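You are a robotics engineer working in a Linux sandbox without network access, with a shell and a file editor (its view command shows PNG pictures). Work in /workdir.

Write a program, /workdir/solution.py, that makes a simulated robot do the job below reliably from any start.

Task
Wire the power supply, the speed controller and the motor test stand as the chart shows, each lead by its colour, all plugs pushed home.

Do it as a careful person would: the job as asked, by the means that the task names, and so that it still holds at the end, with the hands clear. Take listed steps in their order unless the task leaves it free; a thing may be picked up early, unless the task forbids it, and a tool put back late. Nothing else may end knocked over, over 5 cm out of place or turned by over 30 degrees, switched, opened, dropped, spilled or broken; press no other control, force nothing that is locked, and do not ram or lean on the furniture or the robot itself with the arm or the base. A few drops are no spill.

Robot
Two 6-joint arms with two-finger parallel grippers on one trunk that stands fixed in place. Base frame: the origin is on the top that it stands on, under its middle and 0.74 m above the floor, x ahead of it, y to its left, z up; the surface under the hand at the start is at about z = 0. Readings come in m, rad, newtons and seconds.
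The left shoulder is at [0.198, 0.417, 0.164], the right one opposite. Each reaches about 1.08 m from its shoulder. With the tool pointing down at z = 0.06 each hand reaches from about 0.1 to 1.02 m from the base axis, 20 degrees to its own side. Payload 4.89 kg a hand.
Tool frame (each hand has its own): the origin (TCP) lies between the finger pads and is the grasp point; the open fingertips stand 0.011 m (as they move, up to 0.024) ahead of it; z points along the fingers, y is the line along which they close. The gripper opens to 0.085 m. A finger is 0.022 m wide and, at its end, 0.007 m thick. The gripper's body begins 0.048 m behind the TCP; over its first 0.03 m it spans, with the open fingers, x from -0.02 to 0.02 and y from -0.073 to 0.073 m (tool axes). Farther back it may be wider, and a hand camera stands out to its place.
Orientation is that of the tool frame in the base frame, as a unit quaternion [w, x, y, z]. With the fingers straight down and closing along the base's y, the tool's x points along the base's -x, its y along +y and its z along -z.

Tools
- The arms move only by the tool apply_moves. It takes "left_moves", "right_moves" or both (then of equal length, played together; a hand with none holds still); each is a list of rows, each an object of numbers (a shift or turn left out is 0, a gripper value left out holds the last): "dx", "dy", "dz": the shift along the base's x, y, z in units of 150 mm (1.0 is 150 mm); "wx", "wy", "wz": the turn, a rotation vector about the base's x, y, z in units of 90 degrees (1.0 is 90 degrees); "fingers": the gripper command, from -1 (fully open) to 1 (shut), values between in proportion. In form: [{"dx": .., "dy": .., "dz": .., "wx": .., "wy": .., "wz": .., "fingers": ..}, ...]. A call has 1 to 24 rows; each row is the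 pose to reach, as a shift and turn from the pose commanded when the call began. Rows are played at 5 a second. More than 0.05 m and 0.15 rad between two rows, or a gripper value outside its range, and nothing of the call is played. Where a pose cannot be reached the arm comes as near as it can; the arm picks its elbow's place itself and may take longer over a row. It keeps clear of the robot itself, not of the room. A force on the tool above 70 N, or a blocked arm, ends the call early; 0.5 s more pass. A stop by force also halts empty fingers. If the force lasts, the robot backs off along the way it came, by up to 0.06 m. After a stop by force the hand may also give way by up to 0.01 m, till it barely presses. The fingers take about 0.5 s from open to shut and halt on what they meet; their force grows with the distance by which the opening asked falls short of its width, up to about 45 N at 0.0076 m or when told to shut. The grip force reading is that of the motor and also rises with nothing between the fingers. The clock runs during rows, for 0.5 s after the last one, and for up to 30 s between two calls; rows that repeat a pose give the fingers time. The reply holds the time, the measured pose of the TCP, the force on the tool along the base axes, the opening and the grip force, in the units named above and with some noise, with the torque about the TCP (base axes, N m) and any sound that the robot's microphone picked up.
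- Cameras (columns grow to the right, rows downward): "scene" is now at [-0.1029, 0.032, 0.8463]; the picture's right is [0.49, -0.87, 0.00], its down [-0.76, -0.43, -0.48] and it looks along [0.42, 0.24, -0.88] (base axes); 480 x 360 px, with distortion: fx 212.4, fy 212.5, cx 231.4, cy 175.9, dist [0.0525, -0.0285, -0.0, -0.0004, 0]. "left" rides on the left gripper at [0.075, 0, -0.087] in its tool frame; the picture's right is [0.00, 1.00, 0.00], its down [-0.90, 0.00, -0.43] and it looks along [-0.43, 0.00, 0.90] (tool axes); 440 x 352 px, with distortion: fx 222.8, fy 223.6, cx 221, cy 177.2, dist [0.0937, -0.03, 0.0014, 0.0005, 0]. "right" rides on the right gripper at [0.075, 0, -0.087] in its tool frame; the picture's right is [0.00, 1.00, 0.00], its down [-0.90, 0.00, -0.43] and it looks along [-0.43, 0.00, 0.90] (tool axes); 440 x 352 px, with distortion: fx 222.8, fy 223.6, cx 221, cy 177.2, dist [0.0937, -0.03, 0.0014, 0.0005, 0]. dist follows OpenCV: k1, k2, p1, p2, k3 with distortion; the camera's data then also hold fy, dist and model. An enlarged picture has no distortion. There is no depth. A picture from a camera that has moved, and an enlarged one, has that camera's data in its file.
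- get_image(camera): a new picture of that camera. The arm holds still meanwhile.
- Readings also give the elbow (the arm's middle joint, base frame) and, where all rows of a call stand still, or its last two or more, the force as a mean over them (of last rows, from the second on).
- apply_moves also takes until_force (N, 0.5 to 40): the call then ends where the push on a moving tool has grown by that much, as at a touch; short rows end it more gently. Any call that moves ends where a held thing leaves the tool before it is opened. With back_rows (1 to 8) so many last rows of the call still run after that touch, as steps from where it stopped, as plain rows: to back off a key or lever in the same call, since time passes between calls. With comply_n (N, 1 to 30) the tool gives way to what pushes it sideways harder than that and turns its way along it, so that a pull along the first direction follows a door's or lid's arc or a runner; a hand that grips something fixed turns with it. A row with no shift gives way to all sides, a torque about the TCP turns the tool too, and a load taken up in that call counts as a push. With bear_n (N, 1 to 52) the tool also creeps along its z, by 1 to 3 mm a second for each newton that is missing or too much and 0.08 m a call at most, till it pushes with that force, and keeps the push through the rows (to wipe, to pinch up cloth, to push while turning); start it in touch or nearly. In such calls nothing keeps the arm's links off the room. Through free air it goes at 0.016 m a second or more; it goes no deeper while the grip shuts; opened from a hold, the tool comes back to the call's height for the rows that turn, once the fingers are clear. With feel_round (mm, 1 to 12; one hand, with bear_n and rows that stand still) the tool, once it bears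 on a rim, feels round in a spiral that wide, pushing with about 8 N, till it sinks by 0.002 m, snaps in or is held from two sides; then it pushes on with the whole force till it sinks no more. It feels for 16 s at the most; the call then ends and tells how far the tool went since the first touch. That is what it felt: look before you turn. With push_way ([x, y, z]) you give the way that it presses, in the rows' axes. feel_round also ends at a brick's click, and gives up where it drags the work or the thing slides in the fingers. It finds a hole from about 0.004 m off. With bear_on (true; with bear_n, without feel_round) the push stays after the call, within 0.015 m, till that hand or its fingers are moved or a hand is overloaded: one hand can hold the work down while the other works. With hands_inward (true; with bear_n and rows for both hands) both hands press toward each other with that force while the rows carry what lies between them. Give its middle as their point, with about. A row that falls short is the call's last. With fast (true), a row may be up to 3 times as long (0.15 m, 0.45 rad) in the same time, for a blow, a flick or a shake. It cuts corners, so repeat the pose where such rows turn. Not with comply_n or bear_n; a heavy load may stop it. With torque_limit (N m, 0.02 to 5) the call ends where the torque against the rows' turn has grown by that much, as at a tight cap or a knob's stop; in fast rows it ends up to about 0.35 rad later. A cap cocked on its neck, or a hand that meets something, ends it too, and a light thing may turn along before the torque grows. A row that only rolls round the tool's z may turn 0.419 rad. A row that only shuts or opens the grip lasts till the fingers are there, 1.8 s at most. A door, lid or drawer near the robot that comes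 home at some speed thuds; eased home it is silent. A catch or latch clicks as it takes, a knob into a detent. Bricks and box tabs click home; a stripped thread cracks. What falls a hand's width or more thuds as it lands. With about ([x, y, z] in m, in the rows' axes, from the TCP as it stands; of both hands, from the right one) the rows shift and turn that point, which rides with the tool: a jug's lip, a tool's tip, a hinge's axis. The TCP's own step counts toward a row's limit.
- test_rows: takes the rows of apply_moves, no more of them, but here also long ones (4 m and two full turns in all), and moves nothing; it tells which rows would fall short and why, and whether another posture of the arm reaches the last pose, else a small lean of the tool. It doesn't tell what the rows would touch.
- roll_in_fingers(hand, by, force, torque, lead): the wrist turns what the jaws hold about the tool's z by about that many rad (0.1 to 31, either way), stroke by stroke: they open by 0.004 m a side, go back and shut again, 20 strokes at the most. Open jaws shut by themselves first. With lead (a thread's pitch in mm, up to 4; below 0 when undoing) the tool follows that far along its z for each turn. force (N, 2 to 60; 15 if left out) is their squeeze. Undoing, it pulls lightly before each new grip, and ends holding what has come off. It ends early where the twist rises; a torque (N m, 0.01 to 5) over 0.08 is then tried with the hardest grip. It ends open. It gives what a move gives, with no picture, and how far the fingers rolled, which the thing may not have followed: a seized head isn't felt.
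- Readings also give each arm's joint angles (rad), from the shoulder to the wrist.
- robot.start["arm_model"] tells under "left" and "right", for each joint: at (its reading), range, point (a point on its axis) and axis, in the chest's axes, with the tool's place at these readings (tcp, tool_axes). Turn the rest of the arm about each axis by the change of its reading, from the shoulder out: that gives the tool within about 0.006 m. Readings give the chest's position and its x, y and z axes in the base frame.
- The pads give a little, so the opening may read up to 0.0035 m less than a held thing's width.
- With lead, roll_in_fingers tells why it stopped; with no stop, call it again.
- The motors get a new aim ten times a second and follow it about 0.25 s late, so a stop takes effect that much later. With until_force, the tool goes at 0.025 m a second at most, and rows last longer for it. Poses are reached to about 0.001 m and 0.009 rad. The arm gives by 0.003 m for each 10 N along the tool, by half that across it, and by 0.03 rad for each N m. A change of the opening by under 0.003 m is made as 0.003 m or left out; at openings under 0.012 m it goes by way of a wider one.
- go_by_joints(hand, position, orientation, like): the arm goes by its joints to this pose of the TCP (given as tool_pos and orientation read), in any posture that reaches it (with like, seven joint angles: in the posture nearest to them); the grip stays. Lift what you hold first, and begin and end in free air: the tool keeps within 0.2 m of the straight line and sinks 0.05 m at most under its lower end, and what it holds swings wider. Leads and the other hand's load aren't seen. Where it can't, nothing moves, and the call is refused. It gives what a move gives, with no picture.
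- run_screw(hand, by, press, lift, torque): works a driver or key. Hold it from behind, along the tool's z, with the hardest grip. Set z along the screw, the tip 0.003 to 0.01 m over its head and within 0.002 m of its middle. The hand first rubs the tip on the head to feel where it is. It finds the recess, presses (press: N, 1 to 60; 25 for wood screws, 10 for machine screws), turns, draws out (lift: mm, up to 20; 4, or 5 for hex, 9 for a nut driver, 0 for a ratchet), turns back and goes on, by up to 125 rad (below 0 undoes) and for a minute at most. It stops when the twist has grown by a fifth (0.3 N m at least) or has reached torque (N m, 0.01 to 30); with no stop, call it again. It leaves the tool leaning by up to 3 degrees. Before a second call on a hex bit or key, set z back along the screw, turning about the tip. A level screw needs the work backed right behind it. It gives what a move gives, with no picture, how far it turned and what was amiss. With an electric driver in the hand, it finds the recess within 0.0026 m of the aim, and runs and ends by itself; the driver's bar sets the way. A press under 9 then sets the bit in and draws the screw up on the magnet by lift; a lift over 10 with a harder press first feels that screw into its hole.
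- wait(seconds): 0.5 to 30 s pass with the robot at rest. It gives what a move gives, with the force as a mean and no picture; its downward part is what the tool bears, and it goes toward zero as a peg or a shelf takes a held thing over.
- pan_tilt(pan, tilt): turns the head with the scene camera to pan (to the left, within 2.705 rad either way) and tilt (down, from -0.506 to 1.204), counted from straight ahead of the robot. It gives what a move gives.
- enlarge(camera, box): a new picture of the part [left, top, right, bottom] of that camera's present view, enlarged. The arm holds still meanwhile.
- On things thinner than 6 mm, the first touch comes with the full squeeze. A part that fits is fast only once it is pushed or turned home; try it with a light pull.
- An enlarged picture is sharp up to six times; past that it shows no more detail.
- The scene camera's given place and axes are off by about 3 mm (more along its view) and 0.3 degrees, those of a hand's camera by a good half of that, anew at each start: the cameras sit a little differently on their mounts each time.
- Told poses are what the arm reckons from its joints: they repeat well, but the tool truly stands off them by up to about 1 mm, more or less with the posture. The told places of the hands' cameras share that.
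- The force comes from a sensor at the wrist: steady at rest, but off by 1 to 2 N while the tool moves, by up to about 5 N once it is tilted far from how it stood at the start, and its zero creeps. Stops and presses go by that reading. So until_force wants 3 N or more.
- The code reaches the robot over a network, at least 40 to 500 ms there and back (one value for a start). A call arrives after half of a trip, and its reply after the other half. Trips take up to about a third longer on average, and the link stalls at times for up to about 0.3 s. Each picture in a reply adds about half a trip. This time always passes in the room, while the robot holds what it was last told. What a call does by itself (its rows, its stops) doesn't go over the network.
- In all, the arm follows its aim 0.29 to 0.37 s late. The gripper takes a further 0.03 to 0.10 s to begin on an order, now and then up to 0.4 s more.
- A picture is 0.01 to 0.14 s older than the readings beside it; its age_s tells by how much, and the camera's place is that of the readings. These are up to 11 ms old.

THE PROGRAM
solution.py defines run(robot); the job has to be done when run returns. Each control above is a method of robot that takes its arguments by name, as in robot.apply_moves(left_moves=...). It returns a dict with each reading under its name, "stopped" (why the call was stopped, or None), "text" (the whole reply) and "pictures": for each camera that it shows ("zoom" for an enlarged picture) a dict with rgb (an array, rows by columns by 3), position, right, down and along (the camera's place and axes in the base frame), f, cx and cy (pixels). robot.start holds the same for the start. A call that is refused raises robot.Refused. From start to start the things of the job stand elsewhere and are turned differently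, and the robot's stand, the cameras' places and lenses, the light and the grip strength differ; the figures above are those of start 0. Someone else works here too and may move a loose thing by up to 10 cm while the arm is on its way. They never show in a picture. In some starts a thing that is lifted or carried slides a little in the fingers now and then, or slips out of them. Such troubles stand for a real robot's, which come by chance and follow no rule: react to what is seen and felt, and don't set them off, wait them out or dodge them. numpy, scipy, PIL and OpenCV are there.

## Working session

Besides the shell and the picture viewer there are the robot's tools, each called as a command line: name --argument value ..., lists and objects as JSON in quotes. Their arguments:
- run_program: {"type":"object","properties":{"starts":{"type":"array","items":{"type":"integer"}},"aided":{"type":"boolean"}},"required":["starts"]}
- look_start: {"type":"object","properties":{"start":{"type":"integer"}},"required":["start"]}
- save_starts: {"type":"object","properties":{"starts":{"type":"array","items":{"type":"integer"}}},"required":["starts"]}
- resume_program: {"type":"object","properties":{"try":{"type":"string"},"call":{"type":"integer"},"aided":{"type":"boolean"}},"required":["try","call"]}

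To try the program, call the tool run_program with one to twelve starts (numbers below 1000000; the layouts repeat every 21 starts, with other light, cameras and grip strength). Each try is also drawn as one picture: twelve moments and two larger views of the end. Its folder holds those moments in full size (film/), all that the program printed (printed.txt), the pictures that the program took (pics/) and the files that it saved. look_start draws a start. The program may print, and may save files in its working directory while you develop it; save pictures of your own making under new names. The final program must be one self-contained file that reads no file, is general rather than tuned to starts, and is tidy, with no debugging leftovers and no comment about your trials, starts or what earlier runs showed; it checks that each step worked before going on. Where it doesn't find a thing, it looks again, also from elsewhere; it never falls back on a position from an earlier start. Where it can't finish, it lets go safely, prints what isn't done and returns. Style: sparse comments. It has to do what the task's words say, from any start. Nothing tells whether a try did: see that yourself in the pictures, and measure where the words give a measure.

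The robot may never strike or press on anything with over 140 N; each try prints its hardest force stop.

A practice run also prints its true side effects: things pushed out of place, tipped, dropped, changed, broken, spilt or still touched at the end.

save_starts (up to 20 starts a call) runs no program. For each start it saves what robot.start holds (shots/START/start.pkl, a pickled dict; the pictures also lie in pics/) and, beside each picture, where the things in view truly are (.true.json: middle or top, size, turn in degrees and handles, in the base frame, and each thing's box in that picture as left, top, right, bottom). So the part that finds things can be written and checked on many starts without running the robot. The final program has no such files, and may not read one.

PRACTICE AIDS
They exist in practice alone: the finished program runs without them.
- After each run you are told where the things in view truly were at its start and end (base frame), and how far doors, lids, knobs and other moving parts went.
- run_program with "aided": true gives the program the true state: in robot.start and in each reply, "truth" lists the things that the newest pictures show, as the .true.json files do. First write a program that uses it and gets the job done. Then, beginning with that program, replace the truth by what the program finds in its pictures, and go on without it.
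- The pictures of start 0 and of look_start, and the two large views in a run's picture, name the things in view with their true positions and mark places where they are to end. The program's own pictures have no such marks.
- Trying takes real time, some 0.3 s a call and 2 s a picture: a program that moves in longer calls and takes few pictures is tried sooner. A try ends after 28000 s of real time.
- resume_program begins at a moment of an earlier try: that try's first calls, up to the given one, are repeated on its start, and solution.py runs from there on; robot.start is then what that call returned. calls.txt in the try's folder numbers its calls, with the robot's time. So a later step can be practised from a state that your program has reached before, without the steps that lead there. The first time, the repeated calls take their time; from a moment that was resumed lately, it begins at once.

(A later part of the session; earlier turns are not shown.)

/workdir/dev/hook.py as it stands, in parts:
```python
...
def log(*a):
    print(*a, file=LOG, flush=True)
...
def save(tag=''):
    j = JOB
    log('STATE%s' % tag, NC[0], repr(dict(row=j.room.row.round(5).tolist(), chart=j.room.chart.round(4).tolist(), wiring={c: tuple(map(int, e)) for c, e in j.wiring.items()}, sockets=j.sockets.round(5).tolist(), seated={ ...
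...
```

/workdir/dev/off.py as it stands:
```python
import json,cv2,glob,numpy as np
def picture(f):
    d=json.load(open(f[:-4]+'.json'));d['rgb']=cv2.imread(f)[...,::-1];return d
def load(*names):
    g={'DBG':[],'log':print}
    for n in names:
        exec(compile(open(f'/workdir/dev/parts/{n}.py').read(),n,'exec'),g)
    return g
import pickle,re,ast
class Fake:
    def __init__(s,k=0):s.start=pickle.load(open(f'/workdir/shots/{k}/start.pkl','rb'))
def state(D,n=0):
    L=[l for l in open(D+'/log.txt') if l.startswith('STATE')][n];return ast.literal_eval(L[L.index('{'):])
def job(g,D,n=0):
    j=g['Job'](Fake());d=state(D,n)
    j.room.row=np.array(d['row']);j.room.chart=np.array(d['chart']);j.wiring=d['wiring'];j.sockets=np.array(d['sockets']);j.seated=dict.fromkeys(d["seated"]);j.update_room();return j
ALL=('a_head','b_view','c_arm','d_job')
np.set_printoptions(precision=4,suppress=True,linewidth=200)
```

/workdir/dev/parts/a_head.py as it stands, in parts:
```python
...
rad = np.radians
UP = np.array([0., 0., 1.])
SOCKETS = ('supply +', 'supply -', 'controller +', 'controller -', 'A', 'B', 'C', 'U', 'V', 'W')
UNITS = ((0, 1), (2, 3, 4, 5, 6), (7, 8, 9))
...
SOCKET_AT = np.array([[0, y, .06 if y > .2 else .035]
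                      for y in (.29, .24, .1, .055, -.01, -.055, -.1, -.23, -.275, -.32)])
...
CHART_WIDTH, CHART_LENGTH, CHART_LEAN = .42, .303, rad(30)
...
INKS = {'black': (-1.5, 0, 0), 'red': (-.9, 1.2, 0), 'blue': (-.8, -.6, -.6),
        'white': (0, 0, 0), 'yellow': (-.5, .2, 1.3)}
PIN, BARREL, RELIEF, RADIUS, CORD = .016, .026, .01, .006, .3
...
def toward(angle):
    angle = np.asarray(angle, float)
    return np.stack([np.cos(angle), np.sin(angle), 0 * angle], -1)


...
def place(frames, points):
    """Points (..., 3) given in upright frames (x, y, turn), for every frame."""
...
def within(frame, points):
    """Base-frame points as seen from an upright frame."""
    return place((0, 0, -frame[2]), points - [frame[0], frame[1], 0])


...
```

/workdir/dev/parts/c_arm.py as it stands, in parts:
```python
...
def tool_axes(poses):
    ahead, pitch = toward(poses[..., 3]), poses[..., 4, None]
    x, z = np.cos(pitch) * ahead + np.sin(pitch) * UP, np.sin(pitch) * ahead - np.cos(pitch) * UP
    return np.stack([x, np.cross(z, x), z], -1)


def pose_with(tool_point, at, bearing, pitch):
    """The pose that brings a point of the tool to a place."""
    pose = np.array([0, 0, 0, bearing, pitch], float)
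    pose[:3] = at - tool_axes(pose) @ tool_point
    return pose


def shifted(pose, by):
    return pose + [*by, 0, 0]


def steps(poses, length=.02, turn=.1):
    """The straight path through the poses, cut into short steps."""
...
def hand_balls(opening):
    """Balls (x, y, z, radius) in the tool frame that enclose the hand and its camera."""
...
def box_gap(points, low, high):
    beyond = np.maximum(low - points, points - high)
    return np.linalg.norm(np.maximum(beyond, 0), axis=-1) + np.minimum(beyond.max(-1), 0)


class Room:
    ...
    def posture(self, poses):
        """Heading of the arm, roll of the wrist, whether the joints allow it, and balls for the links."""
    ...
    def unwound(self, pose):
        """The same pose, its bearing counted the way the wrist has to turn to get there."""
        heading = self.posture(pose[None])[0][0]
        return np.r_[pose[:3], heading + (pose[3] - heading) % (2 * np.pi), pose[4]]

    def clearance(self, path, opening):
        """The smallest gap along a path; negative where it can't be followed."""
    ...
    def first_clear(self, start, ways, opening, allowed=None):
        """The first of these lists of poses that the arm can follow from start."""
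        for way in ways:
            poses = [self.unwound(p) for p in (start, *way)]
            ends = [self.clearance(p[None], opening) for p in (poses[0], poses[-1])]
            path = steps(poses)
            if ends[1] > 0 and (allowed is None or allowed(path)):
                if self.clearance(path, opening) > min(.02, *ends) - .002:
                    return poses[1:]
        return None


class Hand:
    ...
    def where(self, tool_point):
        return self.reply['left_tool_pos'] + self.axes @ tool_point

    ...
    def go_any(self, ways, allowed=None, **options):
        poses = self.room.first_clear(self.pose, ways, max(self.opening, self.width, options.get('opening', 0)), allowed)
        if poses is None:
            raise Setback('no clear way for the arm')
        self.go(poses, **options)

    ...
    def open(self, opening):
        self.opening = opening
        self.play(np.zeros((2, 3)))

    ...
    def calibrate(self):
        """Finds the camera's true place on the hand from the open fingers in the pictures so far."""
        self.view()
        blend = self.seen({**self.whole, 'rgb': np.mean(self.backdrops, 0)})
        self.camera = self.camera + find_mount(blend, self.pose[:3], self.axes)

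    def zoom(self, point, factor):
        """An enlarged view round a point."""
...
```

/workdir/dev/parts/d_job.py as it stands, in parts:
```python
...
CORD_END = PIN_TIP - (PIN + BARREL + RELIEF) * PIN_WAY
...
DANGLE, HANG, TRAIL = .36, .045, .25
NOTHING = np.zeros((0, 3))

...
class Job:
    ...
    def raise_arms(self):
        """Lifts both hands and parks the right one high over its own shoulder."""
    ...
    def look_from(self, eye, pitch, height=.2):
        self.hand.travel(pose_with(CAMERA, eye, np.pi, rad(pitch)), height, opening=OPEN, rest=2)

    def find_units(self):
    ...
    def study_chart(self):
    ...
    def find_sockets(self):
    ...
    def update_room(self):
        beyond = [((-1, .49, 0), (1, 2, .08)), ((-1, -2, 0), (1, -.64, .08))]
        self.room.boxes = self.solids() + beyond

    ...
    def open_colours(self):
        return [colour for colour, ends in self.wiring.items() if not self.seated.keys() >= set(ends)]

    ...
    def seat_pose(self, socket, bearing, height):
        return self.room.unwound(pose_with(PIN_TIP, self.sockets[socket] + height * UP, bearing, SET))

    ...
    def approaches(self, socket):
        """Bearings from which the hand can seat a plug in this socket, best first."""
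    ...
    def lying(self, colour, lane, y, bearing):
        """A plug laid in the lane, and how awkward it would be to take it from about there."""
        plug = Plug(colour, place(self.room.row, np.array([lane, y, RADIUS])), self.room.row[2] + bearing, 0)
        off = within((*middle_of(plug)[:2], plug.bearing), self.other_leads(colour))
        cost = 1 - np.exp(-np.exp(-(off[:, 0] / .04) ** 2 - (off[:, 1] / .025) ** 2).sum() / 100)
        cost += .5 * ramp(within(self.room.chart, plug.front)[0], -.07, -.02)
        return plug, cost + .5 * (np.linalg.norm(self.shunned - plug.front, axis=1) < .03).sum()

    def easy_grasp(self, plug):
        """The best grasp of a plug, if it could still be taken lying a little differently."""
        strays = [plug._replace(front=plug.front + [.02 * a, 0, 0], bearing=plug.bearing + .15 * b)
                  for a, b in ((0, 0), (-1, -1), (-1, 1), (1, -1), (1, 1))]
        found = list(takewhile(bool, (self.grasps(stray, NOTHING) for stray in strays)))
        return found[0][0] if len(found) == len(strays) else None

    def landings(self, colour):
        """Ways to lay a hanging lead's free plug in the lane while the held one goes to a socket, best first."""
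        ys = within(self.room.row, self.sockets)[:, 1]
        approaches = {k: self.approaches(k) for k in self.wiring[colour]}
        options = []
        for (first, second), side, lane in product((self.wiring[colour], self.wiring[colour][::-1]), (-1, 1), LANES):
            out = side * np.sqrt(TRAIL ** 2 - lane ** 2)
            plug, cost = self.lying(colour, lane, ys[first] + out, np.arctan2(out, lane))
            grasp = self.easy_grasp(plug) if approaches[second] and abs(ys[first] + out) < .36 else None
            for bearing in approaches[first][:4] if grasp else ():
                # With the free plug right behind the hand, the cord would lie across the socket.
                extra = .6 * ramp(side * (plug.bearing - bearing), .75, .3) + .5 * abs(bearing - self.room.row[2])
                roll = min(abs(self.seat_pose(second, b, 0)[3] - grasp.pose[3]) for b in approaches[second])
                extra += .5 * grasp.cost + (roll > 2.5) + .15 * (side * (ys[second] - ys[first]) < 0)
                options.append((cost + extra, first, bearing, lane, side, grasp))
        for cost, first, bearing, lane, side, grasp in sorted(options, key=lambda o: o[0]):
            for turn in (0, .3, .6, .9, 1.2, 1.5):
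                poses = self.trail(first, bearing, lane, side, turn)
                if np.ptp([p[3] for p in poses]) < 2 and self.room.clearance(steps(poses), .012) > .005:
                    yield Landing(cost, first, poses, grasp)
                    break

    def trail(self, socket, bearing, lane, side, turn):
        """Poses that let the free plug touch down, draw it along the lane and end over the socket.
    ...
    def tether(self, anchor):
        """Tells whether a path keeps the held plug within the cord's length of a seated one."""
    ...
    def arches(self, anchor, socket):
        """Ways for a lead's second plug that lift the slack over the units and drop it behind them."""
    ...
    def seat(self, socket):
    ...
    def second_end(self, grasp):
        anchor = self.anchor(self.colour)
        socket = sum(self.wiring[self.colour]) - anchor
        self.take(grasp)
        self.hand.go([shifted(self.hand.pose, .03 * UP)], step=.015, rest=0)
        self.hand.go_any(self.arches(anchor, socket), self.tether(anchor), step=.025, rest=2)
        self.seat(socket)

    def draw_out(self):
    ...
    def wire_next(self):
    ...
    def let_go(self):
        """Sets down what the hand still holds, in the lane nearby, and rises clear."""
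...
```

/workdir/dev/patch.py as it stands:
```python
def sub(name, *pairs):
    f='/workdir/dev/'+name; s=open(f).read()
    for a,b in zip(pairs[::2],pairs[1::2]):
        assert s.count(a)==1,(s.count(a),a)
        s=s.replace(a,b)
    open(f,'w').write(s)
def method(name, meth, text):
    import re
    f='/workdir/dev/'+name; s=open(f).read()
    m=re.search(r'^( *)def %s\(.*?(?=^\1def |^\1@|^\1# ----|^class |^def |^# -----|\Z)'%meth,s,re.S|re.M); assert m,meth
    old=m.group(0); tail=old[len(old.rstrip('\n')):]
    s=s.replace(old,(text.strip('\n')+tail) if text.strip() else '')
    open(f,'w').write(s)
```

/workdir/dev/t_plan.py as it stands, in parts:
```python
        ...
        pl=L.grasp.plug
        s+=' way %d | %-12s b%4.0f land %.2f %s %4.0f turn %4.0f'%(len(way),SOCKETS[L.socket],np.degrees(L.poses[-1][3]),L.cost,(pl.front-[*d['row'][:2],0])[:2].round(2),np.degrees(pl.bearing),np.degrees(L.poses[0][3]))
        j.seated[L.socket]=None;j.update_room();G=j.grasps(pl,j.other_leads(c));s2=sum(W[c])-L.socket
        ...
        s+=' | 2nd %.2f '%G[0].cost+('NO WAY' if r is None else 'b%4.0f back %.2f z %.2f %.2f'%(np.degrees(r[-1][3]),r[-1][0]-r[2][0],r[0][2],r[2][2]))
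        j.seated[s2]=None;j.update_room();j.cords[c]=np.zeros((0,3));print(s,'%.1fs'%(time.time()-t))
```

```bash
cd /workdir/dev; python3 - <<'EOF'
from patch import *
sub('parts/c_arm.py',"""            ends = [self.clearance(p[None], opening) for p in (poses[0], poses[-1])]
            path = steps(poses)
            if ends[1] > 0 and (allowed is None or allowed(path)):
                if self.clearance(path, opening) > min(.02, *ends) - .002:
""","""            ends = [self.clearance(p[None], opening) for p in (poses[0], poses[-1])]
            path = steps(poses)
            if ends[1] > 0 and (allowed is None or allowed(path)):
                if self.clearance(path, opening) > min(.015, min(ends) / 2, min(ends)) - .002:
""")
EOF
cat > t_dbg.py <<'EOF'
from off import *
import time,sys
g=load(*ALL);globals().update(g)
C=pickle.load(open('cache.pkl','rb'))
print({k:(d['row'][1].round(3),d['chart'].round(2).tolist()) for k,d in C.items()})
import json
ys=set()
for k in range(21):
    for f in glob.glob(f'/workdir/shots/{k}/pics/*.true.json'):
        T=json.load(open(f));T=T if isinstance(T,list) else T.get('things',T)
        for t in T:
            if 'controller' in str(t.get('name','')):ys.add((k,round(t['centre'][1],3)))
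print(sorted(ys))
for y in np.arange(.04,.45,.025):
    j=Job(Fake());j.room.row=np.array([.225,y,0]);j.room.chart=np.array([.46,.3,0]);j.sockets=place(j.room.row,SOCKET_AT)
    s=''
    for k in range(10):
        r=[]
        for nb in ((),(k-1,),(k+1,),(k-1,k+1)):
            j.seated=dict.fromkeys([n for n in nb if 0<=n<10]);j.update_room();a=j.approaches(k);r.append(round(np.degrees(a[0])) if a else None)
        if r!=[0]*4:s+=' %s%s'%(SOCKETS[k],r)
    print(round(y,3),s)
EOF
python3 t_dbg.py
```

```text
{0: (np.float64(0.437), [0.48, 0.49, 0.0]), 10: (np.float64(0.291), [0.5, 0.3, 0.14]), 11: (np.float64(0.241), [0.45, 0.27, 0.03]), 12: (np.float64(0.141), [0.5, 0.16, 0.05]), 14: (np.float64(0.439), [0.45, 0.3, 0.02]), 19: (np.float64(0.389), [0.5, 0.35, 0.17]), 2: (np.float64(0.337), [0.47, 0.25, 0.11]), 3: (np.float64(0.392), [0.46, 0.3, -0.14]), 4: (np.float64(0.441), [0.45, 0.35, -0.08]), 5: (np.float64(0.441), [0.48, 0.33, -0.24]), 7: (np.float64(0.24), [0.46, 0.3, 0.09]), 8: (np.float64(0.04), [0.51, 0.11, 0.09])}
[]
0.04  supply +[-10, -10, -10, -10] supply -[30, 30, 30, 30] W[30, 30, 30, 30]
0.065  supply -[-20, -20, -20, -20] W[30, 30, 30, 30]
0.09  supply -[-10, -10, -10, -10] W[30, 30, 30, 30]
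0.115  controller +[10, 10, 10, 10] W[30, 30, 30, 30]
0.14  controller +[10, 10, 10, 10] W[30, 30, 30, 30]
0.165  controller +[20, 20, 20, 20] controller -[10, 10, 10, 10] W[30, 30, 30, 30]
0.19  controller +[30, 30, 30, 30] controller -[10, 10, 10, 10] W[30, 30, 30, 30]
0.215  controller +[-20, -20, -20, -20] controller -[20, 20, 20, 20] W[30, 30, 30, 30]
0.24  controller +[-10, -10, -10, -10] controller -[30, 30, 30, 30] A[10, 10, 10, 10] W[30, 30, 30, 30]
0.265  controller -[-20, -20, -20, -20] A[20, 20, 20, 20] W[30, 30, 30, 30]
0.29  controller -[-10, -10, -10, -10] A[30, 30, 30, 30] B[10, 10, 10, 10] W[30, 30, 30, 30]
0.315  A[-20, -20, -20, -20] B[20, 20, 20, 20] C[10, 10, 10, 10] W[30, 30, 30, 30]
0.34  A[-10, -10, -10, -10] B[30, 30, 30, 30] C[10, 10, 10, 10] W[30, 30, 30, 30]
0.365  B[-20, -20, -20, -20] C[20, 20, 20, 20] W[30, 30, 30, 30]
0.39  B[-10, -10, -10, -10] C[30, 30, 30, 30] W[30, 30, 30, 30]
0.415  C[-20, -20, -20, -20] W[30, 30, 30, 30]
0.44  C[-10, -10, -10, -10] W[30, 30, 30, 30]
```

```bash
cd /workdir/dev; cat > t_dbg.py <<'EOF'
from off import *
import time,sys
g=load(*ALL);globals().update(g)
W={'black': (1, 3), 'red': (0, 2), 'blue': (5, 7), 'white': (6, 9), 'yellow': (4, 8)}
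C=pickle.load(open('cache.pkl','rb'))
def why(self,path,opening=.012):
    h, roll, possible, lower, upper = self.posture(path)
    if not possible.all():i=np.argmin(possible);return 'imposs %d/%d roll %.2f'%(i,len(path),roll[i])
    if np.abs(np.diff(roll)).max(initial=0)>1:return 'jump'
    balls = hand_balls(opening);hand = path[:, None, :3] + balls[:, :3] @ tool_axes(path).transpose(0, 2, 1)
    points = np.concatenate([hand, lower], 1);radii = np.r_[balls[:, 3], np.full(lower.shape[1], .05)]
    gaps = [box_gap(points, *box) for box in self.fixtures];gaps.append(np.where(radii > 0, points[..., 2], 1))
    local = within(self.row, points);gaps += [box_gap(local, *box) for box in self.boxes]
    local = within(self.chart, points);face = local[..., 2] * np.sin(CHART_LEAN) - local[..., 0] * np.cos(CHART_LEAN)
    gaps.append(np.maximum(face, box_gap(local, (0, -CHART_WIDTH / 2, -1), (.2, CHART_WIDTH / 2, .266))) - .004)
    G=np.array(gaps)-radii;i=np.unravel_index(G.argmin(),G.shape)
    return 'gap %.3f box %d/%d step %d/%d ball %d total %.3f'%(G.min(),i[0],len(G),i[1],len(path),i[2]-len(balls),self.clearance(path,opening))
if __name__=='__main__':
  d=C[4];j=Job(Fake());j.room.row=d['row'];j.room.chart=d['chart'];j.sockets=place(d['row'],SOCKET_AT);j.wiring=W;j.cords=dict(d['cords']);j.seated=dict.fromkeys([0,1,2,3,5,6,7,9]);j.update_room()
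  for first in (4,8):
   for side in (-1,1):
    for lane in (.1,.12,.14,.16):
        out=side*np.sqrt(.25**2-lane**2);pl,c=j.lying('yellow',lane,SOCKET_AT[first,1]+out,np.arctan2(out,lane));G=j.easy_grasp(pl)
        print(SOCKETS[first],side,lane,round(c,2),G and round(G.cost,2),[why(j.room,steps(j.trail(first,j.approaches(first)[0],lane,side,t))) for t in (0,.6,1.2)])
EOF
python3 t_dbg.py
```

```text
A -1 0.1 0.0 None ['imposs 28/82 roll -1.15', 'imposs 0/32 roll 3.07', 'gap 0.009 box 21/22 step 23/33 ball 9 total 0.009']
A -1 0.12 0.01 0.5 ['imposs 31/83 roll -0.62', 'imposs 0/33 roll 3.06', 'gap -0.006 box 21/22 step 23/34 ball 9 total -0.006']
A -1 0.14 0.11 0.5 ['gap -0.021 box 21/22 step 72/84 ball -2 total -0.021', 'imposs 0/34 roll 3.05', 'gap -0.022 box 21/22 step 23/35 ball -2 total -0.022']
A -1 0.16 0.47 0.5 ['gap -0.039 box 21/22 step 72/85 ball -2 total -0.039', 'imposs 0/35 roll 3.04', 'gap -0.039 box 21/22 step 23/36 ball -2 total -0.039']
A 1 0.1 0.0 None ['gap 0.007 box 21/22 step 21/31 ball 9 total 0.007', 'gap 0.006 box 21/22 step 20/30 ball 9 total 0.006', 'gap 0.006 box 21/22 step 18/28 ball 9 total 0.006']
A 1 0.12 0.08 None ['gap -0.007 box 21/22 step 21/32 ball -2 total -0.007', 'gap -0.007 box 21/22 step 20/31 ball -2 total -0.007', 'gap -0.007 box 21/22 step 18/29 ball -2 total -0.007']
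A 1 0.14 0.49 None ['gap -0.024 box 21/22 step 21/33 ball -2 total -0.024', 'gap -0.025 box 21/22 step 20/32 ball -2 total -0.025', 'gap -0.025 box 21/22 step 18/30 ball -2 total -0.025']
A 1 0.16 0.71 0.6 ['gap -0.041 box 21/22 step 21/34 ball -2 total -0.041', 'gap -0.042 box 21/22 step 20/33 ball -2 total -0.042', 'gap -0.042 box 21/22 step 18/31 ball -2 total -0.042']
V -1 0.1 0.0 None ['gap -0.007 box 21/22 step 21/31 ball 9 total -0.007', 'gap -0.006 box 21/22 step 20/30 ball 9 total -0.006', 'gap -0.006 box 21/22 step 18/28 ball 9 total -0.006']
V -1 0.12 0.0 None ['gap -0.022 box 21/22 step 21/32 ball -2 total -0.022', 'gap -0.021 box 21/22 step 20/31 ball -2 total -0.021', 'gap -0.020 box 21/22 step 18/29 ball -2 total -0.020']
V -1 0.14 0.13 None ['gap -0.040 box 21/22 step 21/33 ball -2 total -0.040', 'gap -0.039 box 21/22 step 20/32 ball -2 total -0.039', 'gap -0.037 box 21/22 step 18/30 ball -2 total -0.037']
V -1 0.16 0.4 None ['gap -0.057 box 21/22 step 21/34 ball -2 total -0.057', 'gap -0.056 box 21/22 step 20/33 ball -2 total -0.056', 'gap -0.054 box 21/22 step 18/31 ball -2 total -0.054']
V 1 0.1 0.04 None ['imposs 34/82 roll 0.08', 'imposs 0/90 roll 3.08', 'gap -0.006 box 21/22 step 23/33 ball 9 total -0.006']
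V 1 0.12 0.02 None ['imposs 36/83 roll -0.18', 'imposs 0/91 roll 3.10', 'gap -0.022 box 21/22 step 23/34 ball -2 total -0.022']
V 1 0.14 0.07 0.1 ['gap -0.042 box 21/22 step 72/84 ball -2 total -0.042', 'imposs 0/34 roll -3.12', 'gap -0.040 box 21/22 step 23/35 ball -2 total -0.040']
V 1 0.16 0.36 0.0 ['gap -0.052 box 21/22 step 72/85 ball -2 total -0.052', 'imposs 0/35 roll -3.11', 'gap -0.057 box 21/22 step 23/36 ball -2 total -0.057']
```

```bash
cd /workdir/dev; python3 - <<'EOF'
from patch import *
D='parts/d_job.py'
sub(D,"""            for turn in (0, .3, .6, .9, 1.2, 1.5):
                poses = self.trail(first, bearing, lane, side, turn)
                if np.ptp([p[3] for p in poses]) < 2 and self.room.clearance(steps(poses), .012) > .005:
""","""            for pitch in rad([-45, -30, -15, 0]):
                poses = self.trail(first, bearing, lane, side, pitch)
                if self.room.clearance(steps(poses), .012) > .005:
""")
method(D,'trail','''
    def trail(self, socket, bearing, lane, side, pitch):
        """Poses that let the free plug touch down, draw it along the lane and end over the socket.

        The cord stays nearly taut, which keeps it off the socket.
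        """
        hover = self.seat_pose(socket, bearing, .014)
        y = within(self.room.row, self.sockets[socket])[1]
        poses = []
        for along, z in ((.28, DANGLE), (.26, .27), (.03, .24), (-.02, .17)):
            hanging = place(self.room.row, np.array([lane - .01, y + along * side, z]))
            turned = np.array([pose_with(CORD_END, hanging + HANG * toward(b), b, pitch)
                               for b in np.linspace(hover[3], np.pi, 30)])
            heading, roll = self.room.posture(turned)[:2]
            poses.append(turned[np.argmax((np.abs(roll) < 2.9) & (np.abs(turned[:, 3] - heading - np.pi) < np.pi))])
        return poses + [shifted(hover, .03 * toward(bearing) + .03 * UP), shifted(hover, .008 * UP), hover]
''')
sub('t_plan.py',"turn %4.0f'%(len(way)","turn %4.0f/%3.0f'%(len(way)","np.degrees(L.poses[0][3]))","np.degrees(L.poses[0][3]),np.degrees(L.poses[0][4]))")
EOF
(timeout 560 python3 t_plan.py 0 2 3 4 > /tmp/a.txt & timeout 560 python3 t_plan.py 5 7 8 10 > /tmp/b.txt & timeout 560 python3 t_plan.py 11 12 14 19 > /tmp/c.txt; wait); cat /tmp/a.txt /tmp/b.txt /tmp/c.txt | cut -c1-170
```

```text
== start 0 row 0.44 chart [0.48 0.49 0.  ]
red    grasp 0.00 way 3 | supply +     b 360 land 0.59 [0.14 0.08]  -56 turn  360/-30 | 2nd 0.30 b 360 back 0.08 z 0.15 0.26 2.2s
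black  grasp 0.08 way 3 | supply -     b 360 land 0.29 [0.13 0.03]  -59 turn  354/-30 | 2nd 0.17 b 360 back 0.08 z 0.15 0.26 2.6s
blue   grasp 0.00 way 3 | U            b   0 land 1.20 [ 0.14 -0.02]   56 turn   68/-30 | 2nd 0.20 b 360 back 0.06 z 0.15 0.24 1.7s
white  grasp 0.00 way 3 | C            b 350 land 0.49 [0.16 0.09]   50 turn  350/-30 | 2nd 0.50 b  30 back 0.08 z 0.15 0.19 1.6s
yellow grasp 0.05 way 3 | A            b 360 land 0.45 [0.17 0.17]   47 turn  360/-15 | 2nd 0.60 b   0 back 0.06 z 0.15 0.14 2.1s
== start 2 row 0.34 chart [0.47 0.25 0.11]
red    grasp 0.01 way 3 | supply +     b 360 land 0.43 [0.15 0.09]  -53 turn  341/-30 | 2nd 0.40 b 360 back 0.06 z 0.15 0.26 2.0s
blue   grasp 0.09 way 3 | U            b   0 land 0.00 [ 0.16 -0.04]   50 turn   43/-15 | 2nd 0.00 b  30 back 0.00 z 0.15 0.24 2.3s
white  grasp 0.06 way 3 | C            b  10 land 0.44 [0.15 0.1 ]   53 turn   69/-15 | 2nd 0.32 b  30 back 0.08 z 0.15 0.19 2.4s
black  grasp 0.73 way 3 | supply -     b 360 land 0.16 [0.15 0.04]  -53 turn  335/-30 | 2nd 0.38 b 360 back 0.06 z 0.15 0.27 2.3s
yellow grasp NONE pinch None way 3 | A            b 350 land 0.54 [0.14 0.2 ]   56 turn  350/-45 | 2nd 0.60 b   0 back 0.06 z 0.15 0.14 2.4s
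== start 3 row 0.39 chart [ 0.46  0.3  -0.14]
red    grasp 0.03 way 3 | supply +     b 360 land 0.29 [0.13 0.08]  -59 turn  348/-45 | 2nd 0.17 b 360 back 0.08 z 0.15 0.26 1.9s
blue   grasp 0.23 way 3 | B            b 350 land 0.84 [0.17 0.13]   47 turn  350/-15 | 2nd 1.80 b   0 back 0.08 z 0.15 0.24 2.2s
white  grasp 0.00 way 3 | C            b 330 land 0.61 [0.17 0.08]   47 turn  330/-15 | 2nd 0.40 b  30 back 0.08 z 0.15 0.19 1.8s
black  grasp 0.71 way 3 | supply -     b 360 land 0.05 [0.17 0.06]  -47 turn  335/-45 | 2nd 0.10 b 360 back 0.06 z 0.15 0.27 2.6s
yellow grasp NONE pinch [0.3  0.25 0.02 1.87 0.  ] way 3 | V            b   0 land 1.00 [ 0.15 -0.08]   53 turn   43/  0 | 2nd 0.00 b 360 back 0.06 z 0.15 0.14 2.4s
== start 4 row 0.44 chart [ 0.45  0.35 -0.08]
black  grasp 0.00 way 3 | supply -     b 360 land 0.57 [0.13 0.03]  -59 turn  348/-45 | 2nd 0.47 b 360 back 0.08 z 0.15 0.26 2.3s
red    grasp 0.38 way 3 | supply +     b 360 land 0.49 [0.17 0.11]  -47 turn  360/-30 | 2nd 0.80 b 360 back 0.08 z 0.15 0.26 2.5s
blue   grasp 0.00 way 3 | U            b   0 land 1.14 [ 0.16 -0.04]   50 turn   56/  0 | 2nd 0.20 b 360 back 0.06 z 0.15 0.24 1.8s
white  grasp 0.00 way 3 | C            b 350 land 0.49 [0.16 0.09]   50 turn  350/-15 | 2nd 0.50 b  30 back 0.08 z 0.15 0.19 1.5s
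yellow grasp 0.00 way 3 | A            b 360 land 0.40 [0.17 0.17]   47 turn  360/-15 | 2nd 0.50 NO WAY 3.8s
== start 10 row 0.29 chart [0.5  0.3  0.14]
red    grasp 0.00 way 3 | supply +     b 360 land 0.46 [0.17 0.11]  -47 turn  335/-30 | 2nd 0.50 b 360 back 0.06 z 0.15 0.26 1.9s
black  grasp 0.07 way 3 | supply -     b 360 land 0.41 [0.17 0.06]  -47 turn  329/-15 | 2nd 0.55 b 350 back 0.06 z 0.15 0.27 2.3s
blue   grasp 0.00 way 3 | U            b   0 land 0.01 [ 0.17 -0.05]   47 turn   50/-45 | 2nd 0.00 NO WAY 7.7s
white  grasp 0.04 way 3 | C            b   0 land 0.20 [0.15 0.1 ]   53 turn   74/-45 | 2nd 0.10 b  30 back 0.08 z 0.15 0.19 3.1s
yellow grasp 0.30 way 3 | V            b   0 land 0.00 [ 0.15 -0.08]   53 turn   37/-45 | 2nd 0.00 NO WAY 4.5s
== start 5 row 0.44 chart [ 0.48  0.33 -0.24]
red    grasp 0.00 way 3 | supply +     b 360 land 0.33 [0.13 0.08]  -59 turn  354/-45 | 2nd 0.17 b 360 back 0.08 z 0.15 0.26 2.5s
black  grasp 0.75 way 3 | supply -     b 360 land 0.36 [0.13 0.03]  -59 turn  348/-45 | 2nd 0.17 b 360 back 0.08 z 0.15 0.26 2.6s
blue   grasp 0.00 way 3 | U            b   0 land 1.25 [ 0.17 -0.05]   47 turn   62/-15 | 2nd 0.21 b 360 back 0.06 z 0.15 0.24 2.2s
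white  grasp 0.00 way 3 | C            b 350 land 0.49 [0.16 0.09]   50 turn  350/-15 | 2nd 0.50 b  30 back 0.08 z 0.15 0.19 2.1s
yellow grasp 0.32 way 3 | A            b 360 land 0.40 [0.17 0.17]   47 turn  360/-30 | 2nd 0.50 NO WAY 3.4s
== start 7 row 0.24 chart [0.46 0.3  0.09]
red    grasp 0.00 way 3 | supply +     b 360 land 0.35 [0.13 0.08]  -59 turn  329/-15 | 2nd 0.40 b 350 back 0.06 z 0.15 0.26 2.1s
black  grasp 0.27 way 3 | supply -     b 360 land 0.36 [0.14 0.03]  -56 turn  323/-15 | 2nd 0.50 b 330 back 0.08 z 0.15 0.26 2.3s
blue   grasp 0.00 way 3 | U            b   0 land 0.01 [ 0.17 -0.05]   47 turn   31/-30 | 2nd 0.00 NO WAY 7.7s
white  grasp 0.28 way 3 | C            b   0 land 0.15 [0.15 0.1 ]   53 turn   50/-15 | 2nd 0.00 b  30 back 0.08 z 0.15 0.19 2.5s
yellow grasp 0.19 way 3 | V            b   0 land 0.00 [ 0.15 -0.08]   53 turn   31/-45 | 2nd 0.00 NO WAY 2.9s
== start 8 row 0.04 chart [0.51 0.11 0.09]
red    grasp 0.00 way 3 | controller + b   0 land 0.75 [ 0.17 -0.08]  -47 turn    0/-30 | 2nd 1.44 b 340 back 0.08 z 0.15 0.23 1.6s
black  grasp 0.94 pinch [0.29 0.2  0.02 1.61 0.  ] way 3 | controller - b   0 land 0.18 [0.17 0.24]   47 turn   43/-30 | 2nd 0.22 b  30 back 0.02 z 0.15 0.24 3.1s
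blue   grasp 0.00 way 3 | U            b   0 land 0.16 [ 0.14 -0.02]   56 turn    0/-45 | 2nd 0.10 NO WAY 6.6s
white  grasp 0.07 way 3 | C            b   0 land 0.15 [0.17 0.08]   47 turn   25/-45 | 2nd 0.00 b  30 back 0.02 z 0.15 0.21 3.1s
yellow grasp 0.00 way 3 | A            b   0 land 0.09 [ 0.17 -0.19]  -47 turn    0/  0 | 2nd 0.33 b   0 back 0.02 z 0.15 0.14 2.8s
== start 11 row 0.24 chart [0.45 0.27 0.03]
red    grasp 0.30 way 3 | supply +     b 360 land 0.73 [0.14 0.08]  -56 turn  323/-30 | 2nd 0.82 b 350 back 0.06 z 0.15 0.26 2.1s
black  grasp 0.31 way 3 | supply -     b 360 land 0.54 [0.13 0.03]  -59 turn  323/-15 | 2nd 0.50 b 340 back 0.06 z 0.15 0.27 2.2s
blue   grasp 0.00 way 3 | U            b   0 land 0.26 [ 0.17 -0.05]   47 turn   25/-15 | 2nd 0.00 NO WAY 7.2s
white  grasp 0.00 way 3 | C            b   0 land 0.15 [0.14 0.11]   56 turn   50/-15 | 2nd 0.00 b  30 back 0.08 z 0.15 0.19 3.0s
yellow grasp 0.00 way 3 | V            b   0 land 0.00 [ 0.15 -0.08]   53 turn   19/-30 | 2nd 0.00 NO WAY 4.8s
== start 12 row 0.14 chart [0.5  0.16 0.05]
red    grasp 0.30 way 3 | controller + b  10 land 0.48 [ 0.15 -0.1 ]  -53 turn   10/-45 | 2nd 0.06 b 360 back 0.06 z 0.15 0.24 2.1s
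blue   grasp 0.17 way 3 | U            b   0 land 0.03 [ 0.17 -0.05]   47 turn   19/-45 | 2nd 0.03 b   0 back 0.08 z 0.15 0.24 2.6s
black  grasp 0.40 way 3 | controller - b   0 land 0.31 [ 0.17 -0.13]  -47 turn    0/-30 | 2nd 0.27 b 360 back 0.06 z 0.15 0.24 2.5s
white  grasp 0.00 way 3 | C            b   0 land 0.15 [0.15 0.1 ]   53 turn   43/-45 | 2nd 0.00 NO WAY 5.7s
yellow grasp 0.00 way 3 | V            b   0 land 0.00 [ 0.15 -0.08]   53 turn   12/-45 | 2nd 0.00 NO WAY 5.1s
== start 14 row 0.44 chart [0.45 0.3  0.02]
red    grasp 0.12 way 3 | supply +     b 360 land 0.47 [0.16 0.1 ]  -50 turn  360/-30 | 2nd 1.30 b 360 back 0.08 z 0.15 0.26 2.4s
black  grasp 0.29 way 3 | supply -     b 360 land 0.45 [0.14 0.03]  -56 turn  348/-45 | 2nd 0.30 b 360 back 0.08 z 0.15 0.26 2.2s
blue   grasp 0.10 way 3 | U            b   0 land 1.33 [ 0.16 -0.04]   50 turn   62/-15 | 2nd 0.90 b 360 back 0.06 z 0.15 0.24 1.8s
white  grasp 0.10 way 3 | C            b 350 land 0.55 [0.15 0.1 ]   53 turn  350/-15 | 2nd 0.60 b  30 back 0.08 z 0.15 0.19 1.4s
yellow grasp 0.20 way 3 | A            b 360 land 0.58 [0.17 0.17]   47 turn  360/  0 | 2nd 0.50 NO WAY 1.9s
== start 19 row 0.39 chart [0.5  0.35 0.17]
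red    grasp 0.00 way 3 | supply +     b 360 land 0.11 [0.17 0.11]  -47 turn  354/-30 | 2nd 0.00 b 360 back 0.08 z 0.15 0.26 1.3s
blue   grasp 0.42 way 3 | B            b 350 land 0.61 [0.17 0.13]   47 turn  350/-45 | 2nd 0.53 b   0 back 0.08 z 0.15 0.24 1.2s
white  grasp 0.17 way 3 | C            b 330 land 0.62 [0.17 0.08]   47 turn  330/-45 | 2nd 0.40 b  30 back 0.08 z 0.15 0.19 1.3s
yellow grasp 0.00 way 3 | V            b   0 land 1.00 [ 0.16 -0.08]   50 turn   62/-45 | 2nd 0.00 b 360 back 0.06 z 0.15 0.14 1.2s
black  grasp NONE pinch [0.27 0.76 0.02 1.59 0.  ] way 3 | supply -     b 360 land 0.05 [0.15 0.04]  -53 turn  341/-30 | 2nd 0.10 b 360 back 0.06 z 0.15 0.27 1.6s
```

```bash
cd /workdir/dev; python3 - <<'EOF'
from patch import *
sub('t_plan.py',"import time,sys\n","import time,sys\nfrom t_dbg import why\n","        j.seated[s2]=None;","""        if r is None:
            T=j.tether(L.socket)
            for n,way in enumerate(j.arches(L.socket,s2)):
                if n in (0,12):
                    P=[j.room.unwound(p) for p in (j.hand.pose,*way)]
                    s+='\\n     start %.3f '%j.room.clearance(P[0][None],.012)+str([(round(np.degrees(b[3])),why(j.room,steps([a,b]))) +(() if T(steps([a,b])) else ('TETHER',)) for a,b in zip(P,P[1:]) if j.room.clearance(steps([a,b]),.012)<.015 or not T(steps([a,b]))])
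        j.seated[s2]=None;""")
EOF
(timeout 560 python3 t_plan.py 4 12 > /tmp/a.txt & timeout 560 python3 t_plan.py  8 10 > /tmp/b.txt; wait); cat /tmp/a.txt /tmp/b.txt | grep -A2 "NO WAY"| cut -c1-400
```

```text
white  grasp 0.00 way 3 | C            b   0 land 0.15 [0.15 0.1 ]   53 turn   43/-45 | 2nd 0.00 NO WAY
     start 0.035 [(53, 'gap 0.005 box 1/21 step 5/6 ball 7 total 0.005'), (30, 'gap 0.008 box 1/21 step 0/17 ball 7 total 0.008'), (30, 'gap 0.007 box 2/21 step 6/7 ball -139 total 0.007'), (30, 'gap 0.007 box 2/21 step 0/3 ball -139 total 0.007'), (30, 'gap 0.007 box 2/21 step 0/5 ball -139 total 0.007')]
     start 0.035 [(53, 'gap 0.005 box 1/21 step 5/6 ball 7 total 0.005'), (30, 'gap 0.008 box 1/21 step 0/17 ball 7 total 0.008')] 4.3s
yellow grasp 0.00 way 3 | V            b   0 land 0.00 [ 0.15 -0.08]   53 turn   12/-45 | 2nd 0.00 NO WAY
     start 0.039 [(53, 'gap 0.004 box 2/23 step 5/6 ball -3 total 0.004'), (0, 'gap 0.055 box 1/23 step 0/2 ball -139 total 0.055', 'TETHER')]
     start 0.039 [(53, 'gap 0.004 box 2/23 step 5/6 ball -3 total 0.004')] 4.1s
--
yellow grasp 0.00 way 3 | A            b 360 land 0.40 [0.17 0.17]   47 turn  360/-15 | 2nd 0.50 NO WAY
     start 0.038 [(76, 'imposs 0/6 roll -2.50'), (0, 'gap 0.062 box 8/23 step 1/2 ball -2 total 0.062', 'TETHER')]
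     start 0.038 [(76, 'imposs 0/6 roll -2.50')] 2.2s
--
blue   grasp 0.00 way 3 | U            b   0 land 0.01 [ 0.17 -0.05]   47 turn   50/-45 | 2nd 0.00 NO WAY
     start 0.044 [(47, 'gap 0.011 box 1/19 step 5/6 ball 7 total 0.011'), (10, 'gap 0.082 box 6/19 step 5/6 ball -2 total 0.008')]
     start 0.044 [(47, 'gap 0.011 box 1/19 step 5/6 ball 7 total 0.011')] 4.6s
--
yellow grasp 0.30 way 3 | V            b   0 land 0.00 [ 0.15 -0.08]   53 turn   37/-45 | 2nd 0.00 NO WAY
     start 0.028 [(53, 'gap 0.005 box 1/23 step 5/6 ball 7 total 0.005'), (30, 'gap 0.008 box 1/23 step 0/17 ball 7 total 0.008'), (30, 'gap 0.045 box 16/23 step 3/7 ball -27 total -0.033'), (30, 'imposs 1/2 roll -3.04', 'TETHER'), (30, 'gap 0.035 box 16/23 step 4/5 ball -75 total -0.022')]
     start 0.028 [(53, 'gap 0.005 box 1/23 step 5/6 ball 7 total 0.005'), (30, 'gap 0.008 box 1/23 step 0/17 ball 7 total 0.008')] 2.5s
--
blue   grasp 0.00 way 3 | U            b   0 land 0.16 [ 0.14 -0.02]   56 turn    0/-45 | 2nd 0.10 NO WAY
     start 0.034 [(62, 'gap 0.009 box 2/19 step 5/6 ball -3 total 0.009'), (0, 'gap 0.007 box 2/19 step 0/20 ball -3 total 0.007')]
     start 0.034 [(62, 'gap 0.009 box 2/19 step 5/6 ball -3 total 0.009'), (0, 'gap 0.007 box 2/19 step 0/20 ball -3 total 0.007')] 7.6s
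```

```bash
cd /workdir/dev; python3 - <<'EOF'
from patch import *
D='parts/d_job.py'
method(D,'arches','''
    def arches(self, anchor, socket):
        """Ways for a lead's second plug that lift the slack over the units and drop it behind them."""
        start, fixed, goal = self.hand.pose, self.sockets[anchor], self.sockets[socket]
        span = np.linalg.norm((goal - fixed)[:2])
        bearings = sorted(self.approaches(socket), key=lambda b: abs(self.seat_pose(socket, b, 0)[3] - start[3]) > 2.5)
        for unwind, bearing, back, rise in product((0, 1), bearings, (.08, .06, .04, .02, 0), (.14, .19, .24)):
            hover = self.seat_pose(socket, bearing, .03)
            slack = np.sqrt(max((CORD - .035) ** 2 - span ** 2 - back ** 2, 0))
            top = fixed[2] + np.clip(slack - .016, .06, .16) - goal[2]
            high = shifted(self.seat_pose(socket, bearing, top), (0 if slack > .07 else .1) * (fixed - goal) * [1, 1, 0])
            lifted = np.array([start[0], .85 * start[1] + .15 * fixed[1], rise, start[3], start[4] / 3])
            upright = np.array([self.room.row[0] + .15, (lifted + high)[1] / 2, rise, np.pi, 0])
            behind = -back * toward(self.room.row[2])
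            way = [lifted] + [upright] * unwind + [shifted(high, .05 * toward(bearing)), shifted(high, behind)]
            yield way + [shifted(hover, behind + .02 * UP)] * (back > 0) + [hover, self.seat_pose(socket, bearing, .014)]
''')
EOF
(timeout 560 python3 t_plan.py 0 2 3 4 > /tmp/a.txt & timeout 560 python3 t_plan.py 5 7 8 10 > /tmp/b.txt & timeout 560 python3 t_plan.py 11 12 14 19 > /tmp/c.txt; wait); cat /tmp/a.txt /tmp/b.txt /tmp/c.txt | grep -A2 "NO "| cut -c1-400;  cat /tmp/a.txt /tmp/b.txt /tmp/c.txt | grep -o "back ....." | sort | uniq -c
```

```text
yellow grasp 0.00 way 3 | A            b   0 land 0.09 [ 0.17 -0.19]  -47 turn    0/  0 | 2nd 0.33 NO WAY
     start 0.034 [(-41, 'imposs 3/6 roll -3.03'), (0, 'gap -0.023 box 2/23 step 6/7 ball -138 total -0.023'), (0, 'gap -0.031 box 2/23 step 0/2 ball -139 total -0.031', 'TETHER'), (0, 'gap -0.015 box 2/23 step 0/5 ball -171 total -0.015')]
     start 0.034 [(-41, 'imposs 3/6 roll -3.03')] 3.6s
      1 back 0.00 
      3 back 0.02 
      1 back 0.04 
     26 back 0.06 
     28 back 0.08 
```

```bash
cd /workdir/dev; python3 - <<'EOF'
from patch import *
D='parts/d_job.py'
sub(D,"""            lifted = np.array([start[0], .85 * start[1] + .15 * fixed[1], rise, start[3], start[4] / 3])
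""","""            lifted = np.array([start[0], .85 * start[1] + .15 * fixed[1], rise,
                               start[3] + .3 * np.clip(high[3] - start[3], -1, 1), start[4] / 3])
""","""        self.hand.go_any(self.arches(anchor, socket), self.tether(anchor), step=.025, rest=2)
        self.seat(socket)
""","""        save('2')
        self.hand.go_any(self.arches(anchor, socket), self.tether(anchor), step=.025, rest=2)
        self.seat(socket)
        save('3')
""")
open(D,'a').write('''
    def prepare(self):
        self.raise_arms()
        self.find_units()
        self.study_chart()
        self.hand.calibrate()
        self.find_sockets()

    def inspect(self):
        for unit in map(list, UNITS):
            middle = self.sockets[unit].mean(0)
            self.look_from(middle + [.14, 0, .25], 20, .3)
            self.hand.zoom(middle + .015 * UP, 2.2)

    def work(self):
        """Wires lead after lead; a step that fails is tried again in another way."""
        while self.open_colours() and sum(self.misses.values()) < MISSES:
            try:
                save()
                self.wire_next()
            except (Setback, self.robot.Refused) as trouble:
                print('Trying again:', trouble)
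                log('SETBACK', trouble)
                self.misses[self.colour or self.open_colours()[0]] += 1
                self.let_go()
        self.inspect()


def run(robot):
    job = Job(robot)
    try:
        job.prepare()
        job.work()
    except (Setback, robot.Refused) as trouble:
        print('Stopped:', trouble)
    for colour in job.open_colours() if job.wiring else INKS:
        print('Not done: the %s lead is not plugged in at both ends.' % colour)
''')
sub(D,"NOTHING = np.zeros","MISSES = 5\nNOTHING = np.zeros")
EOF
timeout 500 python3 t_plan.py 8 | cut -c1-200; python3 build.py hook.py
```

```text
== start 8 row 0.04 chart [0.51 0.11 0.09]
red    grasp 0.00 way 3 | controller + b   0 land 0.75 [ 0.17 -0.08]  -47 turn    0/-30 | 2nd 1.44 b 320 back 0.08 z 0.14 0.23 1.7s
black  grasp 0.94 pinch [0.29 0.2  0.02 1.61 0.  ] way 3 | controller - b   0 land 0.18 [0.17 0.24]   47 turn   43/-30 | 2nd 0.22 b  30 back 0.02 z 0.14 0.24 2.1s
blue   grasp 0.00 way 3 | U            b   0 land 0.16 [ 0.14 -0.02]   56 turn    0/-45 | 2nd 0.10 b   0 back 0.08 z 0.14 0.24 2.3s
white  grasp 0.07 way 3 | C            b   0 land 0.15 [0.17 0.08]   47 turn   25/-45 | 2nd 0.00 b  30 back 0.02 z 0.14 0.21 3.2s
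yellow grasp 0.00 way 3 | A            b   0 land 0.09 [ 0.17 -0.19]  -47 turn    0/  0 | 2nd 0.33 b   0 back 0.02 z 0.14 0.14 2.9s
1226 lines
```

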